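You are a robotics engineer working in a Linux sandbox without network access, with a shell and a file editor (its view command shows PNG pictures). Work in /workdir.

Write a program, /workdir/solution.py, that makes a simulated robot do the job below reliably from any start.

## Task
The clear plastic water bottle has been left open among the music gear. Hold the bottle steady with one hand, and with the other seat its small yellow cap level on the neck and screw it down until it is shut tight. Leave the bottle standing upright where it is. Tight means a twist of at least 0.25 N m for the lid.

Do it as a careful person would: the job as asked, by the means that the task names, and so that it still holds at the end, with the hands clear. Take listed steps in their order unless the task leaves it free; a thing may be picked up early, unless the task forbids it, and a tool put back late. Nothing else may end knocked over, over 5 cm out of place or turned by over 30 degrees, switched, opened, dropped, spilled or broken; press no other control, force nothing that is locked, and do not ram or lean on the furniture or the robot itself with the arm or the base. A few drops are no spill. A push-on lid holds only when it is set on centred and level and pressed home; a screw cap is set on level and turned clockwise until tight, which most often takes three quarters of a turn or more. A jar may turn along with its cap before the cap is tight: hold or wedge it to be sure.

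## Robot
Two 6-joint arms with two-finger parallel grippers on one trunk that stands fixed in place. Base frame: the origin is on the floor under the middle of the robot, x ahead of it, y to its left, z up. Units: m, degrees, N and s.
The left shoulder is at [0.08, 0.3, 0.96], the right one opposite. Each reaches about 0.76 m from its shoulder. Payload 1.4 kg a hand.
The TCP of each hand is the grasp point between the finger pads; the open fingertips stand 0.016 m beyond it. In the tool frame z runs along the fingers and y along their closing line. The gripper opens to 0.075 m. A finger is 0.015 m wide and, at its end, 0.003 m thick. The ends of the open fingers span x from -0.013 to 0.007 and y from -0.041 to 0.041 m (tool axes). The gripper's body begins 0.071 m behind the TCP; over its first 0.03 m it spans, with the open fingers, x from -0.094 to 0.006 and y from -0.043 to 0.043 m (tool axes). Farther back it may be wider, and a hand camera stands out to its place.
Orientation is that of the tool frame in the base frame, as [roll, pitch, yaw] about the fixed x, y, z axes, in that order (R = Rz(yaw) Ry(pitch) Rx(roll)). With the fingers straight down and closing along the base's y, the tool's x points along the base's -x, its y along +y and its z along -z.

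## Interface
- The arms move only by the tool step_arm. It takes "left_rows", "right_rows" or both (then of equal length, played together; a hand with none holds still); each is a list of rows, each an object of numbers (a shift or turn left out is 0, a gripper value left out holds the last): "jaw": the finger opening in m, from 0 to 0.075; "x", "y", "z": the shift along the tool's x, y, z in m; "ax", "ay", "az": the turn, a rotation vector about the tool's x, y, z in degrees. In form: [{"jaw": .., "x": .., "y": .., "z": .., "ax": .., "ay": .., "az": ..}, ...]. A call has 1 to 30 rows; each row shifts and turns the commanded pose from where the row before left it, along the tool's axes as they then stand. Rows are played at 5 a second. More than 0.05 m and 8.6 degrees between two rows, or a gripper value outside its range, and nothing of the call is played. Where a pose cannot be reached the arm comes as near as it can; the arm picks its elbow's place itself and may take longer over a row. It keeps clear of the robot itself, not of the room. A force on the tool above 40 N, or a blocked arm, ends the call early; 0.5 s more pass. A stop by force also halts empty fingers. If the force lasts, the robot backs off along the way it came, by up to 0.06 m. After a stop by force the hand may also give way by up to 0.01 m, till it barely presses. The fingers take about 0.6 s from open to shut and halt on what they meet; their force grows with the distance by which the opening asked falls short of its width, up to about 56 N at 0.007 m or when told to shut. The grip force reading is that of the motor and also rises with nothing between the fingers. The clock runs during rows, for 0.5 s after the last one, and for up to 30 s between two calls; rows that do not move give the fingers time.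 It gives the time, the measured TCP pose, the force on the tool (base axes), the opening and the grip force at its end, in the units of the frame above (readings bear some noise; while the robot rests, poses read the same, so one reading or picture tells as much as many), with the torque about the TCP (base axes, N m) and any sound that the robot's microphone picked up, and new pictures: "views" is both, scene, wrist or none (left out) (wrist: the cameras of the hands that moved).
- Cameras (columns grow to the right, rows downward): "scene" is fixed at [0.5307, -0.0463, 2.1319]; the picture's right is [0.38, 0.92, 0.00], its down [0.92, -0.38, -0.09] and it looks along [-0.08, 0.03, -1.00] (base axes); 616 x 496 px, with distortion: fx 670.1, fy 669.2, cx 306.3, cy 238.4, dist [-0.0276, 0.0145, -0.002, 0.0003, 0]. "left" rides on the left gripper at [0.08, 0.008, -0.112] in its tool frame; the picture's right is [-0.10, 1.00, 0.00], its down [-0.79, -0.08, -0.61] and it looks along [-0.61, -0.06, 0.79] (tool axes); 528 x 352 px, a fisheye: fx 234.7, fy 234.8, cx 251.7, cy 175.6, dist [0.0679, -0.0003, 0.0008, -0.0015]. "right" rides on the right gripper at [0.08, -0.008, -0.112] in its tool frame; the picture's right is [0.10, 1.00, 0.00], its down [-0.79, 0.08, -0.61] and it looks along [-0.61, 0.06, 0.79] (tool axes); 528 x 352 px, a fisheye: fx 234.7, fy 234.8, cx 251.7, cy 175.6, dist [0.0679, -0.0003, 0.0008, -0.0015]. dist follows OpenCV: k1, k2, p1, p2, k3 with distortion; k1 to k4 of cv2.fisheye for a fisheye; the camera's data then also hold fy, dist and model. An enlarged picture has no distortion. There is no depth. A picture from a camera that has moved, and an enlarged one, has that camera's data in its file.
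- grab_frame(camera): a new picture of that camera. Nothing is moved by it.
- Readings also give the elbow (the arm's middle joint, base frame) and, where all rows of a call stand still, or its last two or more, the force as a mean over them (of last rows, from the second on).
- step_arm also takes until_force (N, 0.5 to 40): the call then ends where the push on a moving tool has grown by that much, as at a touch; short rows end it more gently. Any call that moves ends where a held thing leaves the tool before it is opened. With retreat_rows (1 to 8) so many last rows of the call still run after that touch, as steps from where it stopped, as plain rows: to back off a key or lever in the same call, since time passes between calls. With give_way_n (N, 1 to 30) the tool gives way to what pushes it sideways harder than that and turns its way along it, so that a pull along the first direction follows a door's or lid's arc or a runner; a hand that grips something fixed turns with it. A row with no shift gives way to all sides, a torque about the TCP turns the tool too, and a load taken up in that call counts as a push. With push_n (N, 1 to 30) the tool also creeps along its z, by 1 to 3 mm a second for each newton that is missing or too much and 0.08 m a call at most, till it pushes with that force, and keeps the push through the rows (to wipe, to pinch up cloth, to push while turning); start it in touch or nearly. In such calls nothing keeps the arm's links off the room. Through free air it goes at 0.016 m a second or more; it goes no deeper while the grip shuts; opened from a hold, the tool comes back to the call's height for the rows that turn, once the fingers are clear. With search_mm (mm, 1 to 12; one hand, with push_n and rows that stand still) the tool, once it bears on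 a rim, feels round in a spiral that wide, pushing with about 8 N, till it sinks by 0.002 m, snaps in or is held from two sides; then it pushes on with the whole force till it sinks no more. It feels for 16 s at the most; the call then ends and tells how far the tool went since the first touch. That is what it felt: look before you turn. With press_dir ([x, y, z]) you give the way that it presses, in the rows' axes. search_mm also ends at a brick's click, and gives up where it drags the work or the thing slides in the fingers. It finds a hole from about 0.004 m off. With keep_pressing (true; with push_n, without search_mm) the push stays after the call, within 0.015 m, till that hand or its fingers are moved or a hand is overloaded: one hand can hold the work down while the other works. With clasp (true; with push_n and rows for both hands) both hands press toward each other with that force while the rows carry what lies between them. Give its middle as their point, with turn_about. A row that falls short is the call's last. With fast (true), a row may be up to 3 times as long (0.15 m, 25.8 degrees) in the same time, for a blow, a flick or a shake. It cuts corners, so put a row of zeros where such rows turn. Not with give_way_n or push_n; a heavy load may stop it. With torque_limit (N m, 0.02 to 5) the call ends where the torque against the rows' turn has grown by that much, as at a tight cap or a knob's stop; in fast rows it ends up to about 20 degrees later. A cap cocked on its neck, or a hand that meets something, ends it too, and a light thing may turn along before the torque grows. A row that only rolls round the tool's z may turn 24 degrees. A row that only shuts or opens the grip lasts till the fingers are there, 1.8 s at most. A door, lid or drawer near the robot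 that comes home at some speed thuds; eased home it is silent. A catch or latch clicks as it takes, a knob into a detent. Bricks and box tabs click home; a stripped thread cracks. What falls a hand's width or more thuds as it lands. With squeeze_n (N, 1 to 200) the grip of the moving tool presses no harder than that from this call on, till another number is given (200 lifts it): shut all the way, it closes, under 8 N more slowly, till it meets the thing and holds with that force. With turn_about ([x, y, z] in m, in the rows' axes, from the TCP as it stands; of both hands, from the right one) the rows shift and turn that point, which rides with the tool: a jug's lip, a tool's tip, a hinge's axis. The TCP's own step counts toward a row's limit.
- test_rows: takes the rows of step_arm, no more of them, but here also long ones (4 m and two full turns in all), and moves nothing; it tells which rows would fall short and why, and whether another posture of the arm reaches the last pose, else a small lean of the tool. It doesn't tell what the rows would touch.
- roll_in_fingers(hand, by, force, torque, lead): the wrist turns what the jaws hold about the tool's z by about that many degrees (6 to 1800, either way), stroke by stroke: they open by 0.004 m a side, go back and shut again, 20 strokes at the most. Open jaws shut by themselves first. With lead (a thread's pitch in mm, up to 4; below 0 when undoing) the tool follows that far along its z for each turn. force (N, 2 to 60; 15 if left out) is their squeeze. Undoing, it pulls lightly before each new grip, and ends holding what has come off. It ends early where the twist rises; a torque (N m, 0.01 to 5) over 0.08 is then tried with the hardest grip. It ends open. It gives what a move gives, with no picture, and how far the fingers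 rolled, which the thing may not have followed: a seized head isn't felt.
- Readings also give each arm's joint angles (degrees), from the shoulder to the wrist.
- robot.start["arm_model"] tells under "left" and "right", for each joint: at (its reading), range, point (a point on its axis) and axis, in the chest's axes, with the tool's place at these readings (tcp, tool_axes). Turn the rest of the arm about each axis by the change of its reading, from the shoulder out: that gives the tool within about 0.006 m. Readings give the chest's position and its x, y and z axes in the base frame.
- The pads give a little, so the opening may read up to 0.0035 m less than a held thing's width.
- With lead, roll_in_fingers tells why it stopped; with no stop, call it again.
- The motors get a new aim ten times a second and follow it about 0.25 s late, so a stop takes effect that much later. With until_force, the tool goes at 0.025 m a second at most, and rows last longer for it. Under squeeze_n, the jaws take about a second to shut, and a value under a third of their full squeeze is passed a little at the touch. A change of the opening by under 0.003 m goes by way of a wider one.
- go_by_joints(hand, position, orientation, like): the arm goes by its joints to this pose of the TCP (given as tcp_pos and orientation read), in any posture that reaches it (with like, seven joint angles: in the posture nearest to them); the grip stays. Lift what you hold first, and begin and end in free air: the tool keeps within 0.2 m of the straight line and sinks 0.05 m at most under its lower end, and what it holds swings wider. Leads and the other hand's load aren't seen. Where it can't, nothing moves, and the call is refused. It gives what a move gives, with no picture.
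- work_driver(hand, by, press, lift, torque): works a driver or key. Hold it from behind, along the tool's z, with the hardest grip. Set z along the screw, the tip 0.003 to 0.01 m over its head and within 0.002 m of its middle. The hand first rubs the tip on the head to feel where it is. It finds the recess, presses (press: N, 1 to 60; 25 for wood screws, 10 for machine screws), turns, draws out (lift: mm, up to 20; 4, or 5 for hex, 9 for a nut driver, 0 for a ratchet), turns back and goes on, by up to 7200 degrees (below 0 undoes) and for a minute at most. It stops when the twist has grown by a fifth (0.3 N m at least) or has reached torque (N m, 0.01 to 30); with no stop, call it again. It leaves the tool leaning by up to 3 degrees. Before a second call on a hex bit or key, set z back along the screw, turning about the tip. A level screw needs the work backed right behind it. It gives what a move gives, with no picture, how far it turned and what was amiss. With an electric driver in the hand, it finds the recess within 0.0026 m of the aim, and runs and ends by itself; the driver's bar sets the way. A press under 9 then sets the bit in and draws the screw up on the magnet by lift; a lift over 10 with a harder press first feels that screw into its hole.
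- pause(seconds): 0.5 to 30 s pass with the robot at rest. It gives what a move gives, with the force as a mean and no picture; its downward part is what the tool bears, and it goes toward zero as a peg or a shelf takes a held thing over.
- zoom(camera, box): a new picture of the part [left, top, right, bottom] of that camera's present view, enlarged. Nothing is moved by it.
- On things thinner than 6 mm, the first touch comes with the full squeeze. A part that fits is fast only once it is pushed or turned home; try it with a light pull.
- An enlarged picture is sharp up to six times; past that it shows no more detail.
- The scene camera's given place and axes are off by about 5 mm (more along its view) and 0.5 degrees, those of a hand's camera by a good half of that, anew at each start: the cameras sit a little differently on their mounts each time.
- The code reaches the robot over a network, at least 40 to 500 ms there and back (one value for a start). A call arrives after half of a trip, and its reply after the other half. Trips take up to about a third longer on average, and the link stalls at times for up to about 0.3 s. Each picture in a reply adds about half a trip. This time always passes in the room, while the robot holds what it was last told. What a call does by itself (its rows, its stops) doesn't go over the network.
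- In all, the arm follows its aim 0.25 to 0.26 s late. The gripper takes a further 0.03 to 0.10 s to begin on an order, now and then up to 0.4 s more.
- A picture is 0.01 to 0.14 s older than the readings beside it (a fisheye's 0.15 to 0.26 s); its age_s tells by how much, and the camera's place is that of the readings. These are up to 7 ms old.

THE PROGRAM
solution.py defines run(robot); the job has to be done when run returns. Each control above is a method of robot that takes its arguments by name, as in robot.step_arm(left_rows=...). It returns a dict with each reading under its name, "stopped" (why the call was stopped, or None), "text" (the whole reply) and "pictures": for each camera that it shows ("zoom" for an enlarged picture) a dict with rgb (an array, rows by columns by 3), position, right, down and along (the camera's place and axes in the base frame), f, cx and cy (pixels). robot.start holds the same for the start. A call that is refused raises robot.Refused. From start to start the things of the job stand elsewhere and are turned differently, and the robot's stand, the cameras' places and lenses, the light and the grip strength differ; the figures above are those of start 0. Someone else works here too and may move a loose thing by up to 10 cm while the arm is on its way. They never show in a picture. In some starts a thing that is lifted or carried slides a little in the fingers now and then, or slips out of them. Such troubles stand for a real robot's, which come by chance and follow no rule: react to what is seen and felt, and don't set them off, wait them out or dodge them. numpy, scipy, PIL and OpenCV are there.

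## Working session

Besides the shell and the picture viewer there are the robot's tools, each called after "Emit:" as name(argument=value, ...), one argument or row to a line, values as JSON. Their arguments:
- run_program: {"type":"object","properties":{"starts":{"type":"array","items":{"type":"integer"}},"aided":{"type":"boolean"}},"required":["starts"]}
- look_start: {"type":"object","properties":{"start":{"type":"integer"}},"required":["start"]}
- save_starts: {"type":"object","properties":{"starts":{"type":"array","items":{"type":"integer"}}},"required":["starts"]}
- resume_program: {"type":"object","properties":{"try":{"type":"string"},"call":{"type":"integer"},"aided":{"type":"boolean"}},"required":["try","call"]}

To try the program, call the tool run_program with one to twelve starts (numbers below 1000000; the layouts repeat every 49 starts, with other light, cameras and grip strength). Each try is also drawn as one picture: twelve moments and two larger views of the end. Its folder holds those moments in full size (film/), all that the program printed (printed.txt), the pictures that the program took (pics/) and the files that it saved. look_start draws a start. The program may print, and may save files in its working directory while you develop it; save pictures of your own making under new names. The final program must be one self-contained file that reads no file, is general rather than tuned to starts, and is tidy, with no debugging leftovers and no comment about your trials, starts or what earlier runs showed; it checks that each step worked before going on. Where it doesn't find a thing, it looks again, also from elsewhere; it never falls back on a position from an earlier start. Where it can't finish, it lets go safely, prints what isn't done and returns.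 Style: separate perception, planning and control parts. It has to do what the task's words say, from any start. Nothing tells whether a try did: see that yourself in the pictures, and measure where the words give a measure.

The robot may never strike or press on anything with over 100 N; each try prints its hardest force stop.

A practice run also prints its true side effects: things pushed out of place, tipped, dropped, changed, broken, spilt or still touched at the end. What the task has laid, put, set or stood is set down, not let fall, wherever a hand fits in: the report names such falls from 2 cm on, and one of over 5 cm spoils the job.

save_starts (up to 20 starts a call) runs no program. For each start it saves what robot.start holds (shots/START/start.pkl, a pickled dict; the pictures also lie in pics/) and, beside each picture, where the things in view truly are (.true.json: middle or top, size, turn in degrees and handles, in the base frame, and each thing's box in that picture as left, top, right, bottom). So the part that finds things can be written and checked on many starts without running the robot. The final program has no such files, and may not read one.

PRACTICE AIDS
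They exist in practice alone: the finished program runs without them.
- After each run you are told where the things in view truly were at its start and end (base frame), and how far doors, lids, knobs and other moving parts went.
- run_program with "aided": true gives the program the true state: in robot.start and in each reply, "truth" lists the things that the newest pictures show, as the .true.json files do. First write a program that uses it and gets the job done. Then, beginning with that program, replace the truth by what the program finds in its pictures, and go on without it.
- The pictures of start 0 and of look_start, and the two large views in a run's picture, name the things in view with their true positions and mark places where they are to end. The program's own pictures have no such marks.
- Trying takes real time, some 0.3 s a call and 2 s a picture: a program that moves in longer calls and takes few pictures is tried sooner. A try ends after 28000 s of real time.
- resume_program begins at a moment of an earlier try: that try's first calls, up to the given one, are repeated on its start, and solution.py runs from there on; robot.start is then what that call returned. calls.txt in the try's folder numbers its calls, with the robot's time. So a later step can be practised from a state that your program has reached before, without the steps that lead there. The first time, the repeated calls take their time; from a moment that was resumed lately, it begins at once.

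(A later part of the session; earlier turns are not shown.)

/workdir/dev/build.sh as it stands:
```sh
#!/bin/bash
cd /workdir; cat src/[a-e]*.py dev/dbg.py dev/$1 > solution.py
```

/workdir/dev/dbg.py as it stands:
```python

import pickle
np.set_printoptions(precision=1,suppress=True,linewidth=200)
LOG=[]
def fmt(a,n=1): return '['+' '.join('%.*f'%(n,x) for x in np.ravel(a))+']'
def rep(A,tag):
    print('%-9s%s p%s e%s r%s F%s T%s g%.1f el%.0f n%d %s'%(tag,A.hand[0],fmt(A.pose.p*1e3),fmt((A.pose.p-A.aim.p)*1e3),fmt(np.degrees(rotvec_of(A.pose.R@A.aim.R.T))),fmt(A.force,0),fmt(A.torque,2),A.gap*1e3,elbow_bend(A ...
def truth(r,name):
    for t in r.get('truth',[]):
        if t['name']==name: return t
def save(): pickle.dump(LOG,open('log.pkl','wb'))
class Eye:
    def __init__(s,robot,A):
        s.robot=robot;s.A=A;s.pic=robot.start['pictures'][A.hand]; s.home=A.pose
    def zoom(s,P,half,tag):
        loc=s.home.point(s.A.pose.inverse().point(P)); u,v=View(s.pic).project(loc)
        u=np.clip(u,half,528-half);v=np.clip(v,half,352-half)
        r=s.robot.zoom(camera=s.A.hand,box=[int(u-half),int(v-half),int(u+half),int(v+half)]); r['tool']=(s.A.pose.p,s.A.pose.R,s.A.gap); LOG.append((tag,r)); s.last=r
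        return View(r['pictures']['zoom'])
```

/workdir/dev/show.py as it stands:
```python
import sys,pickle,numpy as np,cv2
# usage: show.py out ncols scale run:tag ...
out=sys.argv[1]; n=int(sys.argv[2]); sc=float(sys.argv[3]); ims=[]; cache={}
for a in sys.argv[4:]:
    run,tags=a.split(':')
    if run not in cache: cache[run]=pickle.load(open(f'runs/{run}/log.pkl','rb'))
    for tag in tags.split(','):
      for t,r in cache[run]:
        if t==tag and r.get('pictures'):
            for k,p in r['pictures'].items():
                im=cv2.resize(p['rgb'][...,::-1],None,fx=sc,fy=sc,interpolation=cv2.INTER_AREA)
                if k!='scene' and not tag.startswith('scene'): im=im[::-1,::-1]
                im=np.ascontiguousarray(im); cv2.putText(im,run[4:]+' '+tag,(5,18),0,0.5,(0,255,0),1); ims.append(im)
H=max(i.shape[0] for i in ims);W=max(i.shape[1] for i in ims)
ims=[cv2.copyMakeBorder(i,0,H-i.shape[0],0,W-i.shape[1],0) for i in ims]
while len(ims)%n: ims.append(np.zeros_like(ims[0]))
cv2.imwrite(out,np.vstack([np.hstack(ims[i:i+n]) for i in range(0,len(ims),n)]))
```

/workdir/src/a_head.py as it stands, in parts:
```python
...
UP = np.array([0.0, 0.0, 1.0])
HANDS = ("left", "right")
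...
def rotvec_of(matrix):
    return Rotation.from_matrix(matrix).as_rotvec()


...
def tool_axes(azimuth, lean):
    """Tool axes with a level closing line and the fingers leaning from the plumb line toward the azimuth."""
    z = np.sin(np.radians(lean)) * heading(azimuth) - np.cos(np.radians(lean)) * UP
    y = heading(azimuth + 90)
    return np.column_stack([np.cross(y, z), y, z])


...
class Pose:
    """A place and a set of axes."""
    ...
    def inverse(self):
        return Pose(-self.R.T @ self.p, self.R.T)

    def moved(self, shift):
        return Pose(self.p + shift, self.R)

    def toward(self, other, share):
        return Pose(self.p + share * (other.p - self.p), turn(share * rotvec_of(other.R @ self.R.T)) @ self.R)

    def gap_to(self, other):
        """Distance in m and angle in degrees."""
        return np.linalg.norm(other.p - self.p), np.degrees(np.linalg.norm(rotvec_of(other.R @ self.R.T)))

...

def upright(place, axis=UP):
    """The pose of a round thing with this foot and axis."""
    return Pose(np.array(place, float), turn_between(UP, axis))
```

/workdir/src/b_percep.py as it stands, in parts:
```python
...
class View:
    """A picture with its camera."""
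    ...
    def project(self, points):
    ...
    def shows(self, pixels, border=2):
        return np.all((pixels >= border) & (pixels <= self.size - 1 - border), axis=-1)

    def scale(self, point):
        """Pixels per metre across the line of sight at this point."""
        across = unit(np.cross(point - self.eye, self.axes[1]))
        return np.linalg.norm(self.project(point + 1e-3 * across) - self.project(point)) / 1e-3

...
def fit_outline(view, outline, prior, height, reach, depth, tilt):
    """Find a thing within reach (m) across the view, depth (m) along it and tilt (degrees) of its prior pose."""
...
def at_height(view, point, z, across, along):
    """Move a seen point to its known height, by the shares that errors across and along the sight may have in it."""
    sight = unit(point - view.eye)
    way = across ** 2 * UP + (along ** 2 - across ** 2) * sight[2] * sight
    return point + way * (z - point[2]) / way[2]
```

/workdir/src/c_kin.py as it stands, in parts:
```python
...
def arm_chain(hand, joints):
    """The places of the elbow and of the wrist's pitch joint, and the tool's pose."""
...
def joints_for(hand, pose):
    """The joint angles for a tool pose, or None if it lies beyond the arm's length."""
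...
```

View /workdir/dev/t.png

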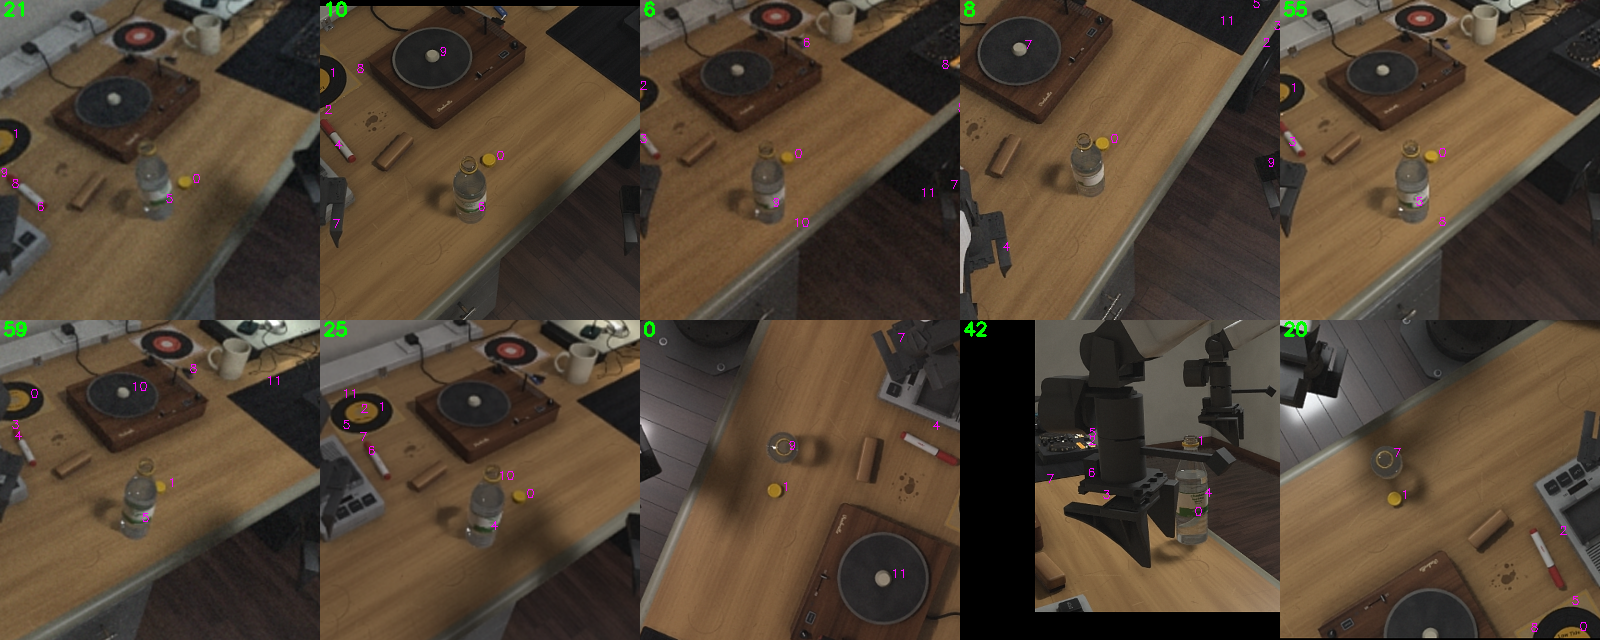

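```bash
cd /workdir && cat > src/e_ctrl.py <<'EOF'


# ---------------------------------------------------------------- control: one arm

JOINT_PLAY = np.array([0.17, 0.7, 0.3, 0.15, 0.15, 0.2])


class Trouble(Exception):
    """A step did not work."""


class Arm:
    """One arm: its readings, the pose that it was last told, and its moves."""

    def __init__(self, robot, hand):
        self.robot, self.hand = robot, hand
        self.read(robot.start)
        self.aim = self.pose

    def read(self, reply):
        R = Rotation.from_euler("xyz", reply[self.hand + "_orientation"], degrees=True).as_matrix()
        self.pose = Pose(np.array(reply[self.hand + "_tcp_pos"], float), R)
        self.gap = reply[self.hand + "_finger_gap"]
        self.force = np.array(reply[self.hand + "_contact_force"], float)
        self.torque = np.array(reply[self.hand + "_torque"], float)
        self.reply = reply

    def play(self, poses, jaw=None, **options):
        """Play one row for each pose. Return why the arm stopped early, or None."""
        for first in range(0, len(poses), 30):
            rows, last = [], self.aim
            for pose in poses[first:first + 30]:
                step = last.inverse() @ pose
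                values = [*step.p, *np.degrees(rotvec_of(step.R))]
                rows.append(dict(zip(("x", "y", "z", "ax", "ay", "az"), map(float, values))))
                last = pose
            if jaw is not None:
                rows[0]["jaw"] = float(jaw)
            reply = self.robot.step_arm(**{self.hand + "_rows": rows}, **options)
            self.read(reply)
            self.aim = self.pose if reply["stopped"] else last
            if reply["stopped"]:
                return reply["stopped"]
        return None

    def trace(self, path, jaw=None, press=0.0):
        """Lead the reading along a path: each joint is told to run ahead by the play that its friction gives it."""
        before, told = joints_for(self.hand, self.pose), joints_for(self.hand, self.aim)
        lead = np.zeros(6) if before is None or told is None else np.clip(told - before, -JOINT_PLAY, JOINT_PLAY)
        aims = [self.aim]
        for pose in path:
            joints = joints_for(self.hand, pose)
            if joints is not None and before is not None:
                lead = np.clip(lead + 3.0 * (joints - before), -0.85 * JOINT_PLAY, 0.85 * JOINT_PLAY)
                pose = arm_chain(self.hand, joints + lead)[2]
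            aims += line(aims[-1], pose.moved(-press * UP), 0.045, 8.0)
            before = joints
        return self.play(aims[1:] + aims[-1:], jaw)

    def move(self, target, stride=0.03, jaw=None):
        return self.trace(line(self.pose, target, stride, 7.0), jaw)

    def grip(self, jaw, squeeze=None):
        self.play([self.aim], jaw, **({} if squeeze is None else {"squeeze_n": squeeze}))

    def settle(self, target, across=0.001, height=0.002, angle=1.0):
        """Creep until the reading lies on the target."""
        wanted = joints_for(self.hand, target)
        for i in range(10):
            self.count = i
            miss = target.p - self.pose.p
            if np.hypot(*miss[:2]) < across and abs(miss[2]) < height and self.pose.gap_to(target)[1] < angle:
                return True
            now, told = joints_for(self.hand, self.pose), joints_for(self.hand, self.aim)
            if wanted is None or now is None or told is None:
                return False
            error = wanted - now
            way = np.sign(error)
            slack = np.maximum(0.8 * JOINT_PLAY - way * (told - now), 0) * (np.abs(error) > 0.25 * JOINT_PLAY)
            aim = arm_chain(self.hand, told + 0.7 * error + way * slack)[2]
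            self.play(line(self.aim, aim, 0.01, 5.0) + [aim])
        return False


# ---------------------------------------------------------------- control: the cameras

class Camera:
    """The fixed camera, or the one that rides on an arm."""

    def __init__(self, robot, name, arm=None):
        self.robot, self.name, self.arm = robot, name, arm
        self.first_view = View(robot.start["pictures"][name])
        self.first_pose = arm.pose if arm else None
        self.mount_error, self.mount_support = np.zeros(3), 0.0

    def offset(self):
        return -self.arm.pose.R @ self.mount_error if self.arm else 0.0

    def wide(self):
        return View(self.robot.grab_frame(camera=self.name)["pictures"][self.name], self.offset())

    def close_up(self, point, radius):
        """An enlarged picture of a ball round the point, or None if that is out of view."""
        view = self.first_view
        if self.arm:
            point = self.first_pose.point(self.arm.pose.inverse().point(point) + self.mount_error)
        pixel = view.project(point)
        if (point - view.eye) @ view.axes[2] < 0.03 or not view.shows(pixel, 0):
            return None
        half = np.clip(radius * view.scale(point), view.size[0] / 12, view.size[1] / 2 - 1)
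        pixel = np.clip(pixel, half, view.size - 1 - half)
        box = [int(round(value)) for value in (*(pixel - half), *(pixel + half))]
        self.last = self.robot.zoom(camera=self.name, box=box)
        return View(self.last["pictures"]["zoom"], self.offset())

    def calibrate(self):
        """Learn from the fingers how far the camera sits off its stated place."""
        tool = self.arm.pose
        view = self.close_up(tool.p, 0.055)
        fit = fit_outline(view, partial(finger_outline, gap=self.arm.gap), tool, 0.0, 0.012, 0.01, 0.3)
        if fit.support > self.mount_support:
            self.mount_error, self.mount_support = self.mount_error + tool.inverse().point(fit.pose.p), fit.support
EOF
python - <<'EOF'
p='/workdir/src/a_head.py'; s=open(p).read()
s=s.replace('''def upright(place''','''def line(start, end, stride, swing):
    """Poses from one to the other, at most stride (m) and swing (degrees) apart, without the first."""
    distance, angle = start.gap_to(end)
    count = max(1, int(np.ceil(max(distance / stride, angle / swing))))
    return [start.toward(end, (i + 1) / count) for i in range(count)]


def upright(place''')
open(p,'w').write(s)
EOF
cat > dev/e10.py <<'EOF'
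def run(robot):
  try: go(robot)
  finally: save()
def go(robot):
    st=robot.start; LOG.append(('start',st))
    B=np.array(truth(st,'water bottle')['centre']); t=truth(st,'lid'); C=np.array(t['centre']) if t else np.array([.615,.021,.75]); B[2]=C[2]=0.75
    arms={h:Arm(robot,h) for h in HANDS}; cams={h:Camera(robot,h,arms[h]) for h in HANDS}; cams['scene']=Camera(robot,'scene')
    for h,sg in (('right',-1),('left',1)):
        A=arms[h]; A.move(A.pose.moved(.1*UP),.045)
        T=Pose(np.array([.38,sg*.24,1.10]),tool_axes(-sg*45,48)); A.move(T,.045,jaw=.075); rep(A,'park'); print(fmt((A.pose.p-T.p)*1e3))
        cams[h].calibrate(); LOG.append(('cal_'+h,cams[h].last))
    for n,c in cams.items():
        LOG.append(('wide_'+n,robot.grab_frame(camera=n)))
        o=[]
        for P,h,ol in ((B,.2,ring_outline),(C,.0065,cap_outline)):
            v=c.close_up(P+h*UP,.05); LOG.append((n+'_%d'%(h*10),c.last)); d=np.linalg.norm(P+h*UP-v.eye)
            f=fit_outline(v,ol,upright(P),h,.035,.08*d,4)
            q=at_height(v,f.pose.point(h*UP),.75+h,*((.009,.03) if n=='scene' else (.05,.012)))
            o.append((f.support,f.pose.point(h*UP)-P-h*UP,q-P))
        print(n,'%.2f'%c.mount_support,*['%.2f %s %s'%(a,fmt(b*1e3,0),fmt(q[:2]*1e3,0)) for a,b,q in o],'rel',fmt((o[0][2]-o[1][2])[:2]*1e3,0))
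    c.close_up(np.array([.55,0,.9]),.22); LOG.append(('scene_all',c.last))
EOF
dev/build.sh e10.py
```

```text
(no output)
```

Emit:
run_program(
  starts=[21,42,8,47,20,12],
  aided=true,
)

```text
start 21: the program ran to its end; ended at 13 s after 16 calls; force stops 0; side effects: none; picture: runs/015_start21/film.png
truly, at the start (base frame, m): water bottle middle [0.557, 0.016, 0.856], turned -46.0 degrees; tape record key middle [0.443, 0.342, 0.793], slid to -0.0 (shut 0.0, open 0.002); tape play key middle [0.466, 0.319, 0.793], slid to -0.0 (shut 0.0, open 0.002); tape rewind key middle [0.489, 0.296, 0.793], slid to -0.0 (shut 0.0, open 0.002); tape stop key middle [0.511, 0.274, 0.793], slid to -0.0 (shut 0.0, open 0.002); tape recorder lid middle [0.535, 0.365, 0.807], turned to -0.0 degrees (shut 0.0, open 100.0); cassette middle [0.354, 0.438, 0.756], turned -37.0 degrees; tape recorder middle [0.552, 0.382, 0.778], turned -45.0 degrees; cassette middle [0.421, 0.506, 0.756], turned -46.0 degrees; marker pen middle [0.661, 0.301, 0.759], turned 40.0 degrees; velvet record brush middle [0.629, 0.163, 0.763], turned -35.0 degrees; cassette middle [0.488, 0.573, 0.756], turned -55.0 degrees; sponge middle [0.23, 0.541, 0.766]; lid middle [0.615, -0.049, 0.756], turned -45.0 degrees; rechargeable battery middle [0.269, 0.61, 0.757], turned -5.0 degrees; rechargeable battery middle [0.289, 0.656, 0.757], turned -35.0 degrees
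truly, at the end (base frame, m): water bottle middle [0.557, 0.016, 0.856], turned -46.0 degrees; tape play key middle [0.466, 0.319, 0.793], slid to -0.0 (shut 0.0, open 0.002); tape record key middle [0.443, 0.342, 0.793], slid to -0.0 (shut 0.0, open 0.002); tape rewind key middle [0.489, 0.296, 0.793], slid to -0.0 (shut 0.0, open 0.002); tape stop key middle [0.511, 0.274, 0.793], slid to -0.0 (shut 0.0, open 0.002); tape recorder lid middle [0.535, 0.365, 0.807], turned to -0.0 degrees (shut 0.0, open 100.0); tape recorder middle [0.552, 0.382, 0.778], turned -45.0 degrees; cassette middle [0.354, 0.438, 0.756], turned -37.0 degrees; velvet record brush middle [0.629, 0.163, 0.763], turned -35.0 degrees; cassette middle [0.421, 0.506, 0.756], turned -46.0 degrees; marker pen middle [0.661, 0.301, 0.759], turned 40.0 degrees
truly, parts that move: tape record key slides from 0 (shut) to 2 (open) mm: -0 at the start, -0 to -0 on the way, -0 at the end; tape play key slides from 0 (shut) to 2 (open) mm: -0 at the start, -0 to -0 on the way, -0 at the end; tape rewind key slides from 0 (shut) to 2 (open) mm: -0 at the start, -0 to -0 on the way, -0 at the end; tape stop key slides from 0 (shut) to 2 (open) mm: -0 at the start, -0 to -0 on the way, -0 at the end; tape recorder lid turns from 0 (shut) to 100 (open) degrees: -0 at the start, -0 to -0 on the way, -0 at the end; top desk drawers desk drawer slides from 0 (shut) to 385 (open) mm: 0 at the start, 0 to 0 on the way, 0 at the end
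park     r p[379.1 -240.8 1100.8] e[0.5 -0.3 -1.1] r[-0.1 0.3 -0.4] F[2 -0 2] T[-0.03 0.09 0.01] g75.2 el82 n0 
[-0.9 -0.8 0.8]
park     l p[378.4 240.4 1100.5] e[-0.2 -0.1 -1.4] r[0.5 0.6 0.1] F[1 -1 1] T[-0.01 0.05 0.05] g75.2 el81 n0 
[-1.6 0.4 0.5]
left 0.70 0.85 [-5 -2 9] [-7 -0] 0.24 [-22 25 -5] [-20 22] rel [13 -22]
right 0.90 0.97 [-9 -6 -32] [-1 5] 0.32 [-9 23 -63] [28 60] rel [-29 -55]
scene 0.00 0.98 [-13 4 5] [-9 4] 0.95 [4 5 -18] [-8 5] rel [-1 -1]

start 42: the program ran to its end; ended at 18 s after 16 calls; force stops 0; side effects: none; picture: runs/015_start42/film.png
truly, at the start (base frame, m): water bottle middle [0.431, 0.04, 0.856], turned -140.0 degrees; tape play key middle [0.466, 0.39, 0.793], slid to -0.0 (shut 0.0, open 0.002); tape rewind key middle [0.489, 0.367, 0.793], slid to -0.0 (shut 0.0, open 0.002); tape record key middle [0.443, 0.412, 0.793], slid to -0.0 (shut 0.0, open 0.002); tape stop key middle [0.511, 0.344, 0.793], slid to -0.0 (shut 0.0, open 0.002); tape recorder lid middle [0.535, 0.436, 0.807], turned to -0.0 degrees (shut 0.0, open 100.0); tape recorder middle [0.552, 0.453, 0.778], turned -45.0 degrees; cassette middle [0.354, 0.509, 0.756], turned -37.0 degrees; velvet record brush middle [0.629, 0.233, 0.763], turned -35.0 degrees; marker pen middle [0.661, 0.371, 0.759], turned 40.0 degrees; cassette middle [0.421, 0.576, 0.756], turned -46.0 degrees; sponge middle [0.23, 0.612, 0.766]; cassette middle [0.488, 0.643, 0.756], turned -55.0 degrees; lid middle [0.615, 0.021, 0.756], turned -45.0 degrees; top desk drawers desk drawer middle [0.425, 0.255, 0.504], slid to 0.0 (shut 0.0, open 0.385)
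truly, at the end (base frame, m): water bottle middle [0.431, 0.04, 0.856], turned -140.0 degrees; tape rewind key middle [0.489, 0.367, 0.793], slid to -0.0 (shut 0.0, open 0.002); tape stop key middle [0.511, 0.344, 0.793], slid to -0.0 (shut 0.0, open 0.002); tape play key middle [0.466, 0.39, 0.793], slid to -0.0 (shut 0.0, open 0.002); tape record key middle [0.443, 0.412, 0.793], slid to -0.0 (shut 0.0, open 0.002); tape recorder lid middle [0.535, 0.436, 0.807], turned to -0.0 degrees (shut 0.0, open 100.0); velvet record brush middle [0.629, 0.233, 0.763], turned -35.0 degrees; tape recorder middle [0.552, 0.453, 0.778], turned -45.0 degrees; cassette middle [0.354, 0.509, 0.756], turned -37.0 degrees
truly, parts that move: tape play key slides from 0 (shut) to 2 (open) mm: -0 at the start, -0 to -0 on the way, -0 at the end; tape rewind key slides from 0 (shut) to 2 (open) mm: -0 at the start, -0 to -0 on the way, -0 at the end; tape record key slides from 0 (shut) to 2 (open) mm: -0 at the start, -0 to -0 on the way, -0 at the end; tape stop key slides from 0 (shut) to 2 (open) mm: -0 at the start, -0 to -0 on the way, -0 at the end; tape recorder lid turns from 0 (shut) to 100 (open) degrees: -0 at the start, -0 to -0 on the way, -0 at the end; top desk drawers desk drawer slides from 0 (shut) to 385 (open) mm: 0 at the start, 0 to 0 on the way, 0 at the end
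park     r p[378.4 -240.4 1101.1] e[-0.2 0.1 -0.8] r[-0.2 0.7 -0.4] F[2 -0 2] T[-0.03 0.04 -0.07] g75.0 el81 n0 
[-1.6 -0.4 1.1]
park     l p[379.3 240.3 1100.7] e[0.7 -0.2 -1.2] r[0.2 0.7 0.1] F[2 0 2] T[0.02 0.05 0.06] g75.0 el81 n0 
[-0.7 0.3 0.7]
left 0.70 0.90 [3 5 -3] [3 4] 0.86 [-3 8 -15] [5 1] rel [-2 3]
right 0.83 0.97 [9 -1 12] [7 -5] 0.87 [29 8 17] [21 0] rel [-14 -6]
scene 0.00 0.87 [2 -0 -1] [1 1] 0.82 [8 -14 -5] [4 -8] rel [-3 9]

start 8: the program ran to its end; ended at 17 s after 16 calls; force stops 0; side effects: none; picture: runs/015_start8/film.png
truly, at the start (base frame, m): water bottle middle [0.597, 0.065, 0.856], turned 49.0 degrees; tape record key middle [0.514, 0.412, 0.793], slid to -0.0 (shut 0.0, open 0.002); tape play key middle [0.537, 0.39, 0.793], slid to -0.0 (shut 0.0, open 0.002); tape rewind key middle [0.559, 0.367, 0.793], slid to -0.0 (shut 0.0, open 0.002); tape stop key middle [0.582, 0.344, 0.793], slid to -0.0 (shut 0.0, open 0.002); cassette middle [0.424, 0.509, 0.756], turned -37.0 degrees; tape recorder lid middle [0.606, 0.436, 0.807], turned to -0.0 degrees (shut 0.0, open 100.0); tape recorder middle [0.622, 0.453, 0.778], turned -45.0 degrees; cassette middle [0.491, 0.576, 0.756], turned -46.0 degrees; velvet record brush middle [0.7, 0.233, 0.763], turned -35.0 degrees; sponge middle [0.301, 0.612, 0.766]; marker pen middle [0.732, 0.371, 0.759], turned 40.0 degrees; top desk drawers desk drawer middle [0.495, 0.255, 0.504], slid to 0.0 (shut 0.0, open 0.385); cassette middle [0.559, 0.643, 0.756], turned -55.0 degrees; rechargeable battery middle [0.34, 0.681, 0.757], turned -5.0 degrees; lid middle [0.686, 0.021, 0.756], turned -45.0 degrees
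truly, at the end (base frame, m): water bottle middle [0.597, 0.065, 0.856], turned 49.0 degrees; tape play key middle [0.537, 0.39, 0.793], slid to -0.0 (shut 0.0, open 0.002); tape record key middle [0.514, 0.412, 0.793], slid to -0.0 (shut 0.0, open 0.002); tape rewind key middle [0.559, 0.367, 0.793], slid to -0.0 (shut 0.0, open 0.002); tape stop key middle [0.582, 0.344, 0.793], slid to -0.0 (shut 0.0, open 0.002); tape recorder lid middle [0.606, 0.436, 0.807], turned to -0.0 degrees (shut 0.0, open 100.0); cassette middle [0.424, 0.509, 0.756], turned -37.0 degrees
truly, parts that move: tape record key slides from 0 (shut) to 2 (open) mm: -0 at the start, -0 to -0 on the way, -0 at the end; tape play key slides from 0 (shut) to 2 (open) mm: -0 at the start, -0 to -0 on the way, -0 at the end; tape rewind key slides from 0 (shut) to 2 (open) mm: -0 at the start, -0 to -0 on the way, -0 at the end; tape stop key slides from 0 (shut) to 2 (open) mm: -0 at the start, -0 to -0 on the way, -0 at the end; tape recorder lid turns from 0 (shut) to 100 (open) degrees: -0 at the start, -0 to -0 on the way, -0 at the end; top desk drawers desk drawer slides from 0 (shut) to 385 (open) mm: 0 at the start, 0 to 0 on the way, 0 at the end
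park     r p[379.3 -240.0 1101.3] e[0.7 0.5 -0.6] r[-0.3 0.4 -0.1] F[3 0 2] T[-0.01 0.04 -0.07] g75.0 el81 n0 
[-0.7 0.0 1.3]
park     l p[380.2 240.5 1100.5] e[1.6 -0.0 -1.4] r[0.2 0.5 0.4] F[2 -1 2] T[0.01 0.05 0.05] g75.0 el81 n0 
[0.2 0.5 0.5]
left 0.64 0.85 [-8 2 -21] [-2 -4] 0.26 [-16 -13 6] [-19 -10] rel [17 7]
right 0.86 0.93 [5 -9 -10] [7 -6] 0.90 [15 -0 -23] [26 9] rel [-19 -16]
scene 0.00 0.57 [49 -35 -102] [2 -30] 0.75 [22 2 -25] [10 4] rel [-8 -34]

start 47: the program ran to its end; ended at 16 s after 16 calls; force stops 0; side effects: none; picture: runs/015_start47/film.png
truly, at the start (base frame, m): water bottle middle [0.424, -0.057, 0.856], turned 121.0 degrees; tape play key middle [0.431, 0.354, 0.793], slid to -0.0 (shut 0.0, open 0.002); tape rewind key middle [0.453, 0.332, 0.793], slid to -0.0 (shut 0.0, open 0.002); tape record key middle [0.408, 0.377, 0.793], slid to -0.0 (shut 0.0, open 0.002); tape stop key middle [0.476, 0.309, 0.793], slid to -0.0 (shut 0.0, open 0.002); tape recorder lid middle [0.5, 0.401, 0.807], turned to -0.0 degrees (shut 0.0, open 100.0); tape recorder middle [0.516, 0.417, 0.778], turned -45.0 degrees; cassette middle [0.318, 0.474, 0.756], turned -37.0 degrees; velvet record brush middle [0.594, 0.198, 0.763], turned -35.0 degrees; marker pen middle [0.626, 0.336, 0.759], turned 40.0 degrees; cassette middle [0.385, 0.541, 0.756], turned -46.0 degrees; cassette middle [0.453, 0.608, 0.756], turned -55.0 degrees; lid middle [0.58, -0.014, 0.756], turned -45.0 degrees; sponge middle [0.194, 0.576, 0.766]; top desk drawers desk drawer middle [0.389, 0.22, 0.504], slid to 0.0 (shut 0.0, open 0.385); cereal bowl middle [0.569, 0.689, 0.784], turned -45.0 degrees
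truly, at the end (base frame, m): water bottle middle [0.424, -0.057, 0.856], turned 121.0 degrees; tape rewind key middle [0.453, 0.332, 0.793], slid to -0.0 (shut 0.0, open 0.002); tape stop key middle [0.476, 0.309, 0.793], slid to -0.0 (shut 0.0, open 0.002); tape play key middle [0.431, 0.354, 0.793], slid to -0.0 (shut 0.0, open 0.002); tape record key middle [0.408, 0.377, 0.793], slid to -0.0 (shut 0.0, open 0.002); tape recorder lid middle [0.5, 0.401, 0.807], turned to -0.0 degrees (shut 0.0, open 100.0); tape recorder middle [0.516, 0.417, 0.778], turned -45.0 degrees; velvet record brush middle [0.594, 0.198, 0.763], turned -35.0 degrees; cassette middle [0.318, 0.474, 0.756], turned -37.0 degrees; marker pen middle [0.626, 0.336, 0.759], turned 40.0 degrees
truly, parts that move: tape play key slides from 0 (shut) to 2 (open) mm: -0 at the start, -0 to -0 on the way, -0 at the end; tape rewind key slides from 0 (shut) to 2 (open) mm: -0 at the start, -0 to -0 on the way, -0 at the end; tape record key slides from 0 (shut) to 2 (open) mm: -0 at the start, -0 to -0 on the way, -0 at the end; tape stop key slides from 0 (shut) to 2 (open) mm: -0 at the start, -0 to -0 on the way, -0 at the end; tape recorder lid turns from 0 (shut) to 100 (open) degrees: -0 at the start, -0 to -0 on the way, -0 at the end; top desk drawers desk drawer slides from 0 (shut) to 385 (open) mm: 0 at the start, 0 to 0 on the way, 0 at the end
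park     r p[379.1 -240.3 1100.1] e[0.5 0.2 -1.8] r[-0.1 0.4 -0.3] F[5 -1 5] T[0.03 0.08 0.04] g75.1 el82 n0 
[-0.9 -0.3 0.1]
park     l p[379.8 239.6 1100.7] e[1.2 -0.9 -1.2] r[0.1 0.6 0.3] F[1 1 2] T[0.05 0.07 0.04] g75.1 el81 n0 
[-0.2 -0.4 0.7]
left 0.62 0.83 [11 13 -4] [12 11] 0.89 [12 14 -10] [17 8] rel [-5 3]
right 0.88 0.99 [-21 6 -23] [-16 18] 0.10 [-15 4 11] [-20 -2] rel [4 20]
scene 0.00 0.65 [2 0 3] [3 -0] 0.98 [9 -0 -11] [4 -0] rel [-1 0]

start 20: the program ran to its end; ended at 21 s after 16 calls; force stops 0; side effects: none; picture: runs/015_start20/film.png
truly, at the start (base frame, m): water bottle middle [0.582, -0.117, 0.856], turned 126.0 degrees; tape record key middle [0.479, 0.306, 0.793], slid to -0.0 (shut 0.0, open 0.002); tape play key middle [0.501, 0.284, 0.793], slid to -0.0 (shut 0.0, open 0.002); tape rewind key middle [0.524, 0.261, 0.793], slid to -0.0 (shut 0.0, open 0.002); cassette middle [0.389, 0.403, 0.756], turned -37.0 degrees; tape stop key middle [0.547, 0.238, 0.793], slid to -0.0 (shut 0.0, open 0.002); tape recorder lid middle [0.57, 0.33, 0.807], turned to -0.0 degrees (shut 0.0, open 100.0); cassette middle [0.456, 0.47, 0.756], turned -46.0 degrees; tape recorder middle [0.587, 0.346, 0.778], turned -45.0 degrees; sponge middle [0.265, 0.506, 0.766]; cassette middle [0.523, 0.537, 0.756], turned -55.0 degrees; rechargeable battery middle [0.304, 0.575, 0.757], turned -5.0 degrees; marker pen middle [0.696, 0.265, 0.759], turned 40.0 degrees; velvet record brush middle [0.665, 0.127, 0.763], turned -35.0 degrees; rechargeable battery middle [0.324, 0.621, 0.757], turned -35.0 degrees; lid middle [0.651, -0.085, 0.756], turned -45.0 degrees
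truly, at the end (base frame, m): water bottle middle [0.582, -0.117, 0.856], turned 126.0 degrees; tape record key middle [0.479, 0.306, 0.793], slid to -0.0 (shut 0.0, open 0.002); tape play key middle [0.501, 0.284, 0.793], slid to -0.0 (shut 0.0, open 0.002); tape rewind key middle [0.524, 0.261, 0.793], slid to -0.0 (shut 0.0, open 0.002); tape stop key middle [0.547, 0.238, 0.793], slid to -0.0 (shut 0.0, open 0.002); tape recorder lid middle [0.57, 0.33, 0.807], turned to -0.0 degrees (shut 0.0, open 100.0); cassette middle [0.389, 0.403, 0.756], turned -37.0 degrees; tape recorder middle [0.587, 0.346, 0.778], turned -45.0 degrees; cassette middle [0.456, 0.47, 0.756], turned -46.0 degrees; sponge middle [0.265, 0.506, 0.766]
truly, parts that move: tape record key slides from 0 (shut) to 2 (open) mm: -0 at the start, -0 to -0 on the way, -0 at the end; tape play key slides from 0 (shut) to 2 (open) mm: -0 at the start, -0 to -0 on the way, -0 at the end; tape rewind key slides from 0 (shut) to 2 (open) mm: -0 at the start, -0 to -0 on the way, -0 at the end; tape stop key slides from 0 (shut) to 2 (open) mm: -0 at the start, -0 to -0 on the way, -0 at the end; tape recorder lid turns from 0 (shut) to 100 (open) degrees: -0 at the start, -0 to -0 on the way, -0 at the end
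park     r p[378.5 -240.1 1100.5] e[-0.1 0.4 -1.4] r[-0.2 0.6 -0.6] F[2 1 2] T[-0.02 0.10 -0.03] g74.9 el82 n0 
[-1.5 -0.1 0.5]
park     l p[379.4 240.7 1101.8] e[0.8 0.2 -0.1] r[0.2 0.7 0.3] F[2 0 1] T[0.03 0.08 0.02] g74.9 el81 n0 
[-0.6 0.7 1.8]
left 0.77 0.76 [-7 6 19] [-10 10] 0.86 [14 -5 21] [7 4] rel [-16 6]
right 0.84 0.92 [-0 -4 0] [-0 -4] 0.27 [-20 16 -13] [-12 22] rel [12 -26]
scene 0.00 0.98 [7 1 19] [7 0] 0.98 [8 -4 -74] [7 -2] rel [-1 2]

start 12: the program ran to its end; ended at 12 s after 16 calls; force stops 0; side effects: none; picture: runs/015_start12/film.png
truly, at the start (base frame, m): water bottle middle [0.476, 0.155, 0.856], turned -78.0 degrees; tape play key middle [0.466, 0.39, 0.793], slid to -0.0 (shut 0.0, open 0.002); tape rewind key middle [0.489, 0.367, 0.793], slid to -0.0 (shut 0.0, open 0.002); tape record key middle [0.443, 0.412, 0.793], slid to -0.0 (shut 0.0, open 0.002); tape stop key middle [0.511, 0.344, 0.793], slid to -0.0 (shut 0.0, open 0.002); tape recorder lid middle [0.535, 0.436, 0.807], turned to -0.0 degrees (shut 0.0, open 100.0); tape recorder middle [0.552, 0.453, 0.778], turned -45.0 degrees; cassette middle [0.354, 0.509, 0.756], turned -37.0 degrees; velvet record brush middle [0.629, 0.233, 0.763], turned -35.0 degrees; marker pen middle [0.661, 0.371, 0.759], turned 40.0 degrees; cassette middle [0.421, 0.576, 0.756], turned -46.0 degrees; sponge middle [0.23, 0.612, 0.766]; lid middle [0.615, 0.021, 0.756], turned -45.0 degrees; cassette middle [0.488, 0.643, 0.756], turned -55.0 degrees; top desk drawers desk drawer middle [0.425, 0.255, 0.504], slid to 0.0 (shut 0.0, open 0.385); rechargeable battery middle [0.269, 0.681, 0.757], turned -5.0 degrees
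truly, at the end (base frame, m): water bottle middle [0.476, 0.155, 0.856], turned -78.0 degrees; tape rewind key middle [0.489, 0.367, 0.793], slid to -0.0 (shut 0.0, open 0.002); tape stop key middle [0.511, 0.344, 0.793], slid to -0.0 (shut 0.0, open 0.002); tape play key middle [0.466, 0.39, 0.793], slid to -0.0 (shut 0.0, open 0.002); tape record key middle [0.443, 0.412, 0.793], slid to -0.0 (shut 0.0, open 0.002); tape recorder lid middle [0.535, 0.436, 0.807], turned to -0.0 degrees (shut 0.0, open 100.0); velvet record brush middle [0.629, 0.233, 0.763], turned -35.0 degrees; tape recorder middle [0.552, 0.453, 0.778], turned -45.0 degrees; cassette middle [0.354, 0.509, 0.756], turned -37.0 degrees
truly, parts that move: tape play key slides from 0 (shut) to 2 (open) mm: -0 at the start, -0 to -0 on the way, -0 at the end; tape rewind key slides from 0 (shut) to 2 (open) mm: -0 at the start, -0 to -0 on the way, -0 at the end; tape record key slides from 0 (shut) to 2 (open) mm: -0 at the start, -0 to -0 on the way, -0 at the end; tape stop key slides from 0 (shut) to 2 (open) mm: -0 at the start, -0 to -0 on the way, -0 at the end; tape recorder lid turns from 0 (shut) to 100 (open) degrees: -0 at the start, -0 to -0 on the way, -0 at the end; top desk drawers desk drawer slides from 0 (shut) to 385 (open) mm: 0 at the start, 0 to 0 on the way, 0 at the end
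park     r p[378.9 -239.7 1101.0] e[0.3 0.8 -0.9] r[-0.2 0.8 -0.0] F[2 0 2] T[-0.02 0.06 -0.07] g74.9 el81 n0 
[-1.1 0.3 1.0]
park     l p[378.8 240.4 1100.8] e[0.2 -0.1 -1.1] r[0.3 0.7 0.1] F[2 1 3] T[-0.01 0.07 -0.02] g74.9 el81 n0 
[-1.2 0.4 0.8]
left 0.70 0.82 [-0 -8 10] [-4 -4] 0.32 [5 -25 11] [0 -20] rel [-4 16]
right 0.87 0.98 [-3 -1 -8] [-2 1] 0.87 [11 9 -15] [18 16] rel [-19 -15]
scene 0.00 0.81 [1 -8 4] [4 -7] 0.93 [15 -9 -12] [7 -8] rel [-2 1]
```

```bash
cd /workdir && python dev/show.py dev/t.png 4 0.75 015_start21:wide_left,wide_right 015_start8:wide_left,wide_right 015_start47:wide_left,wide_right 015_start12:wide_left,wide_right && cp dev/t.png dev/m1.png && python dev/show.py dev/t.png 6 0.5 015_start21:scene_2,scene_0,left_2,left_0,right_2,right_0 015_start8:scene_2,scene_0,left_2,left_0,right_2,right_0  015_start47:scene_2,scene_0,left_2,left_0,right_2,right_0
```

```text
(no output)
```

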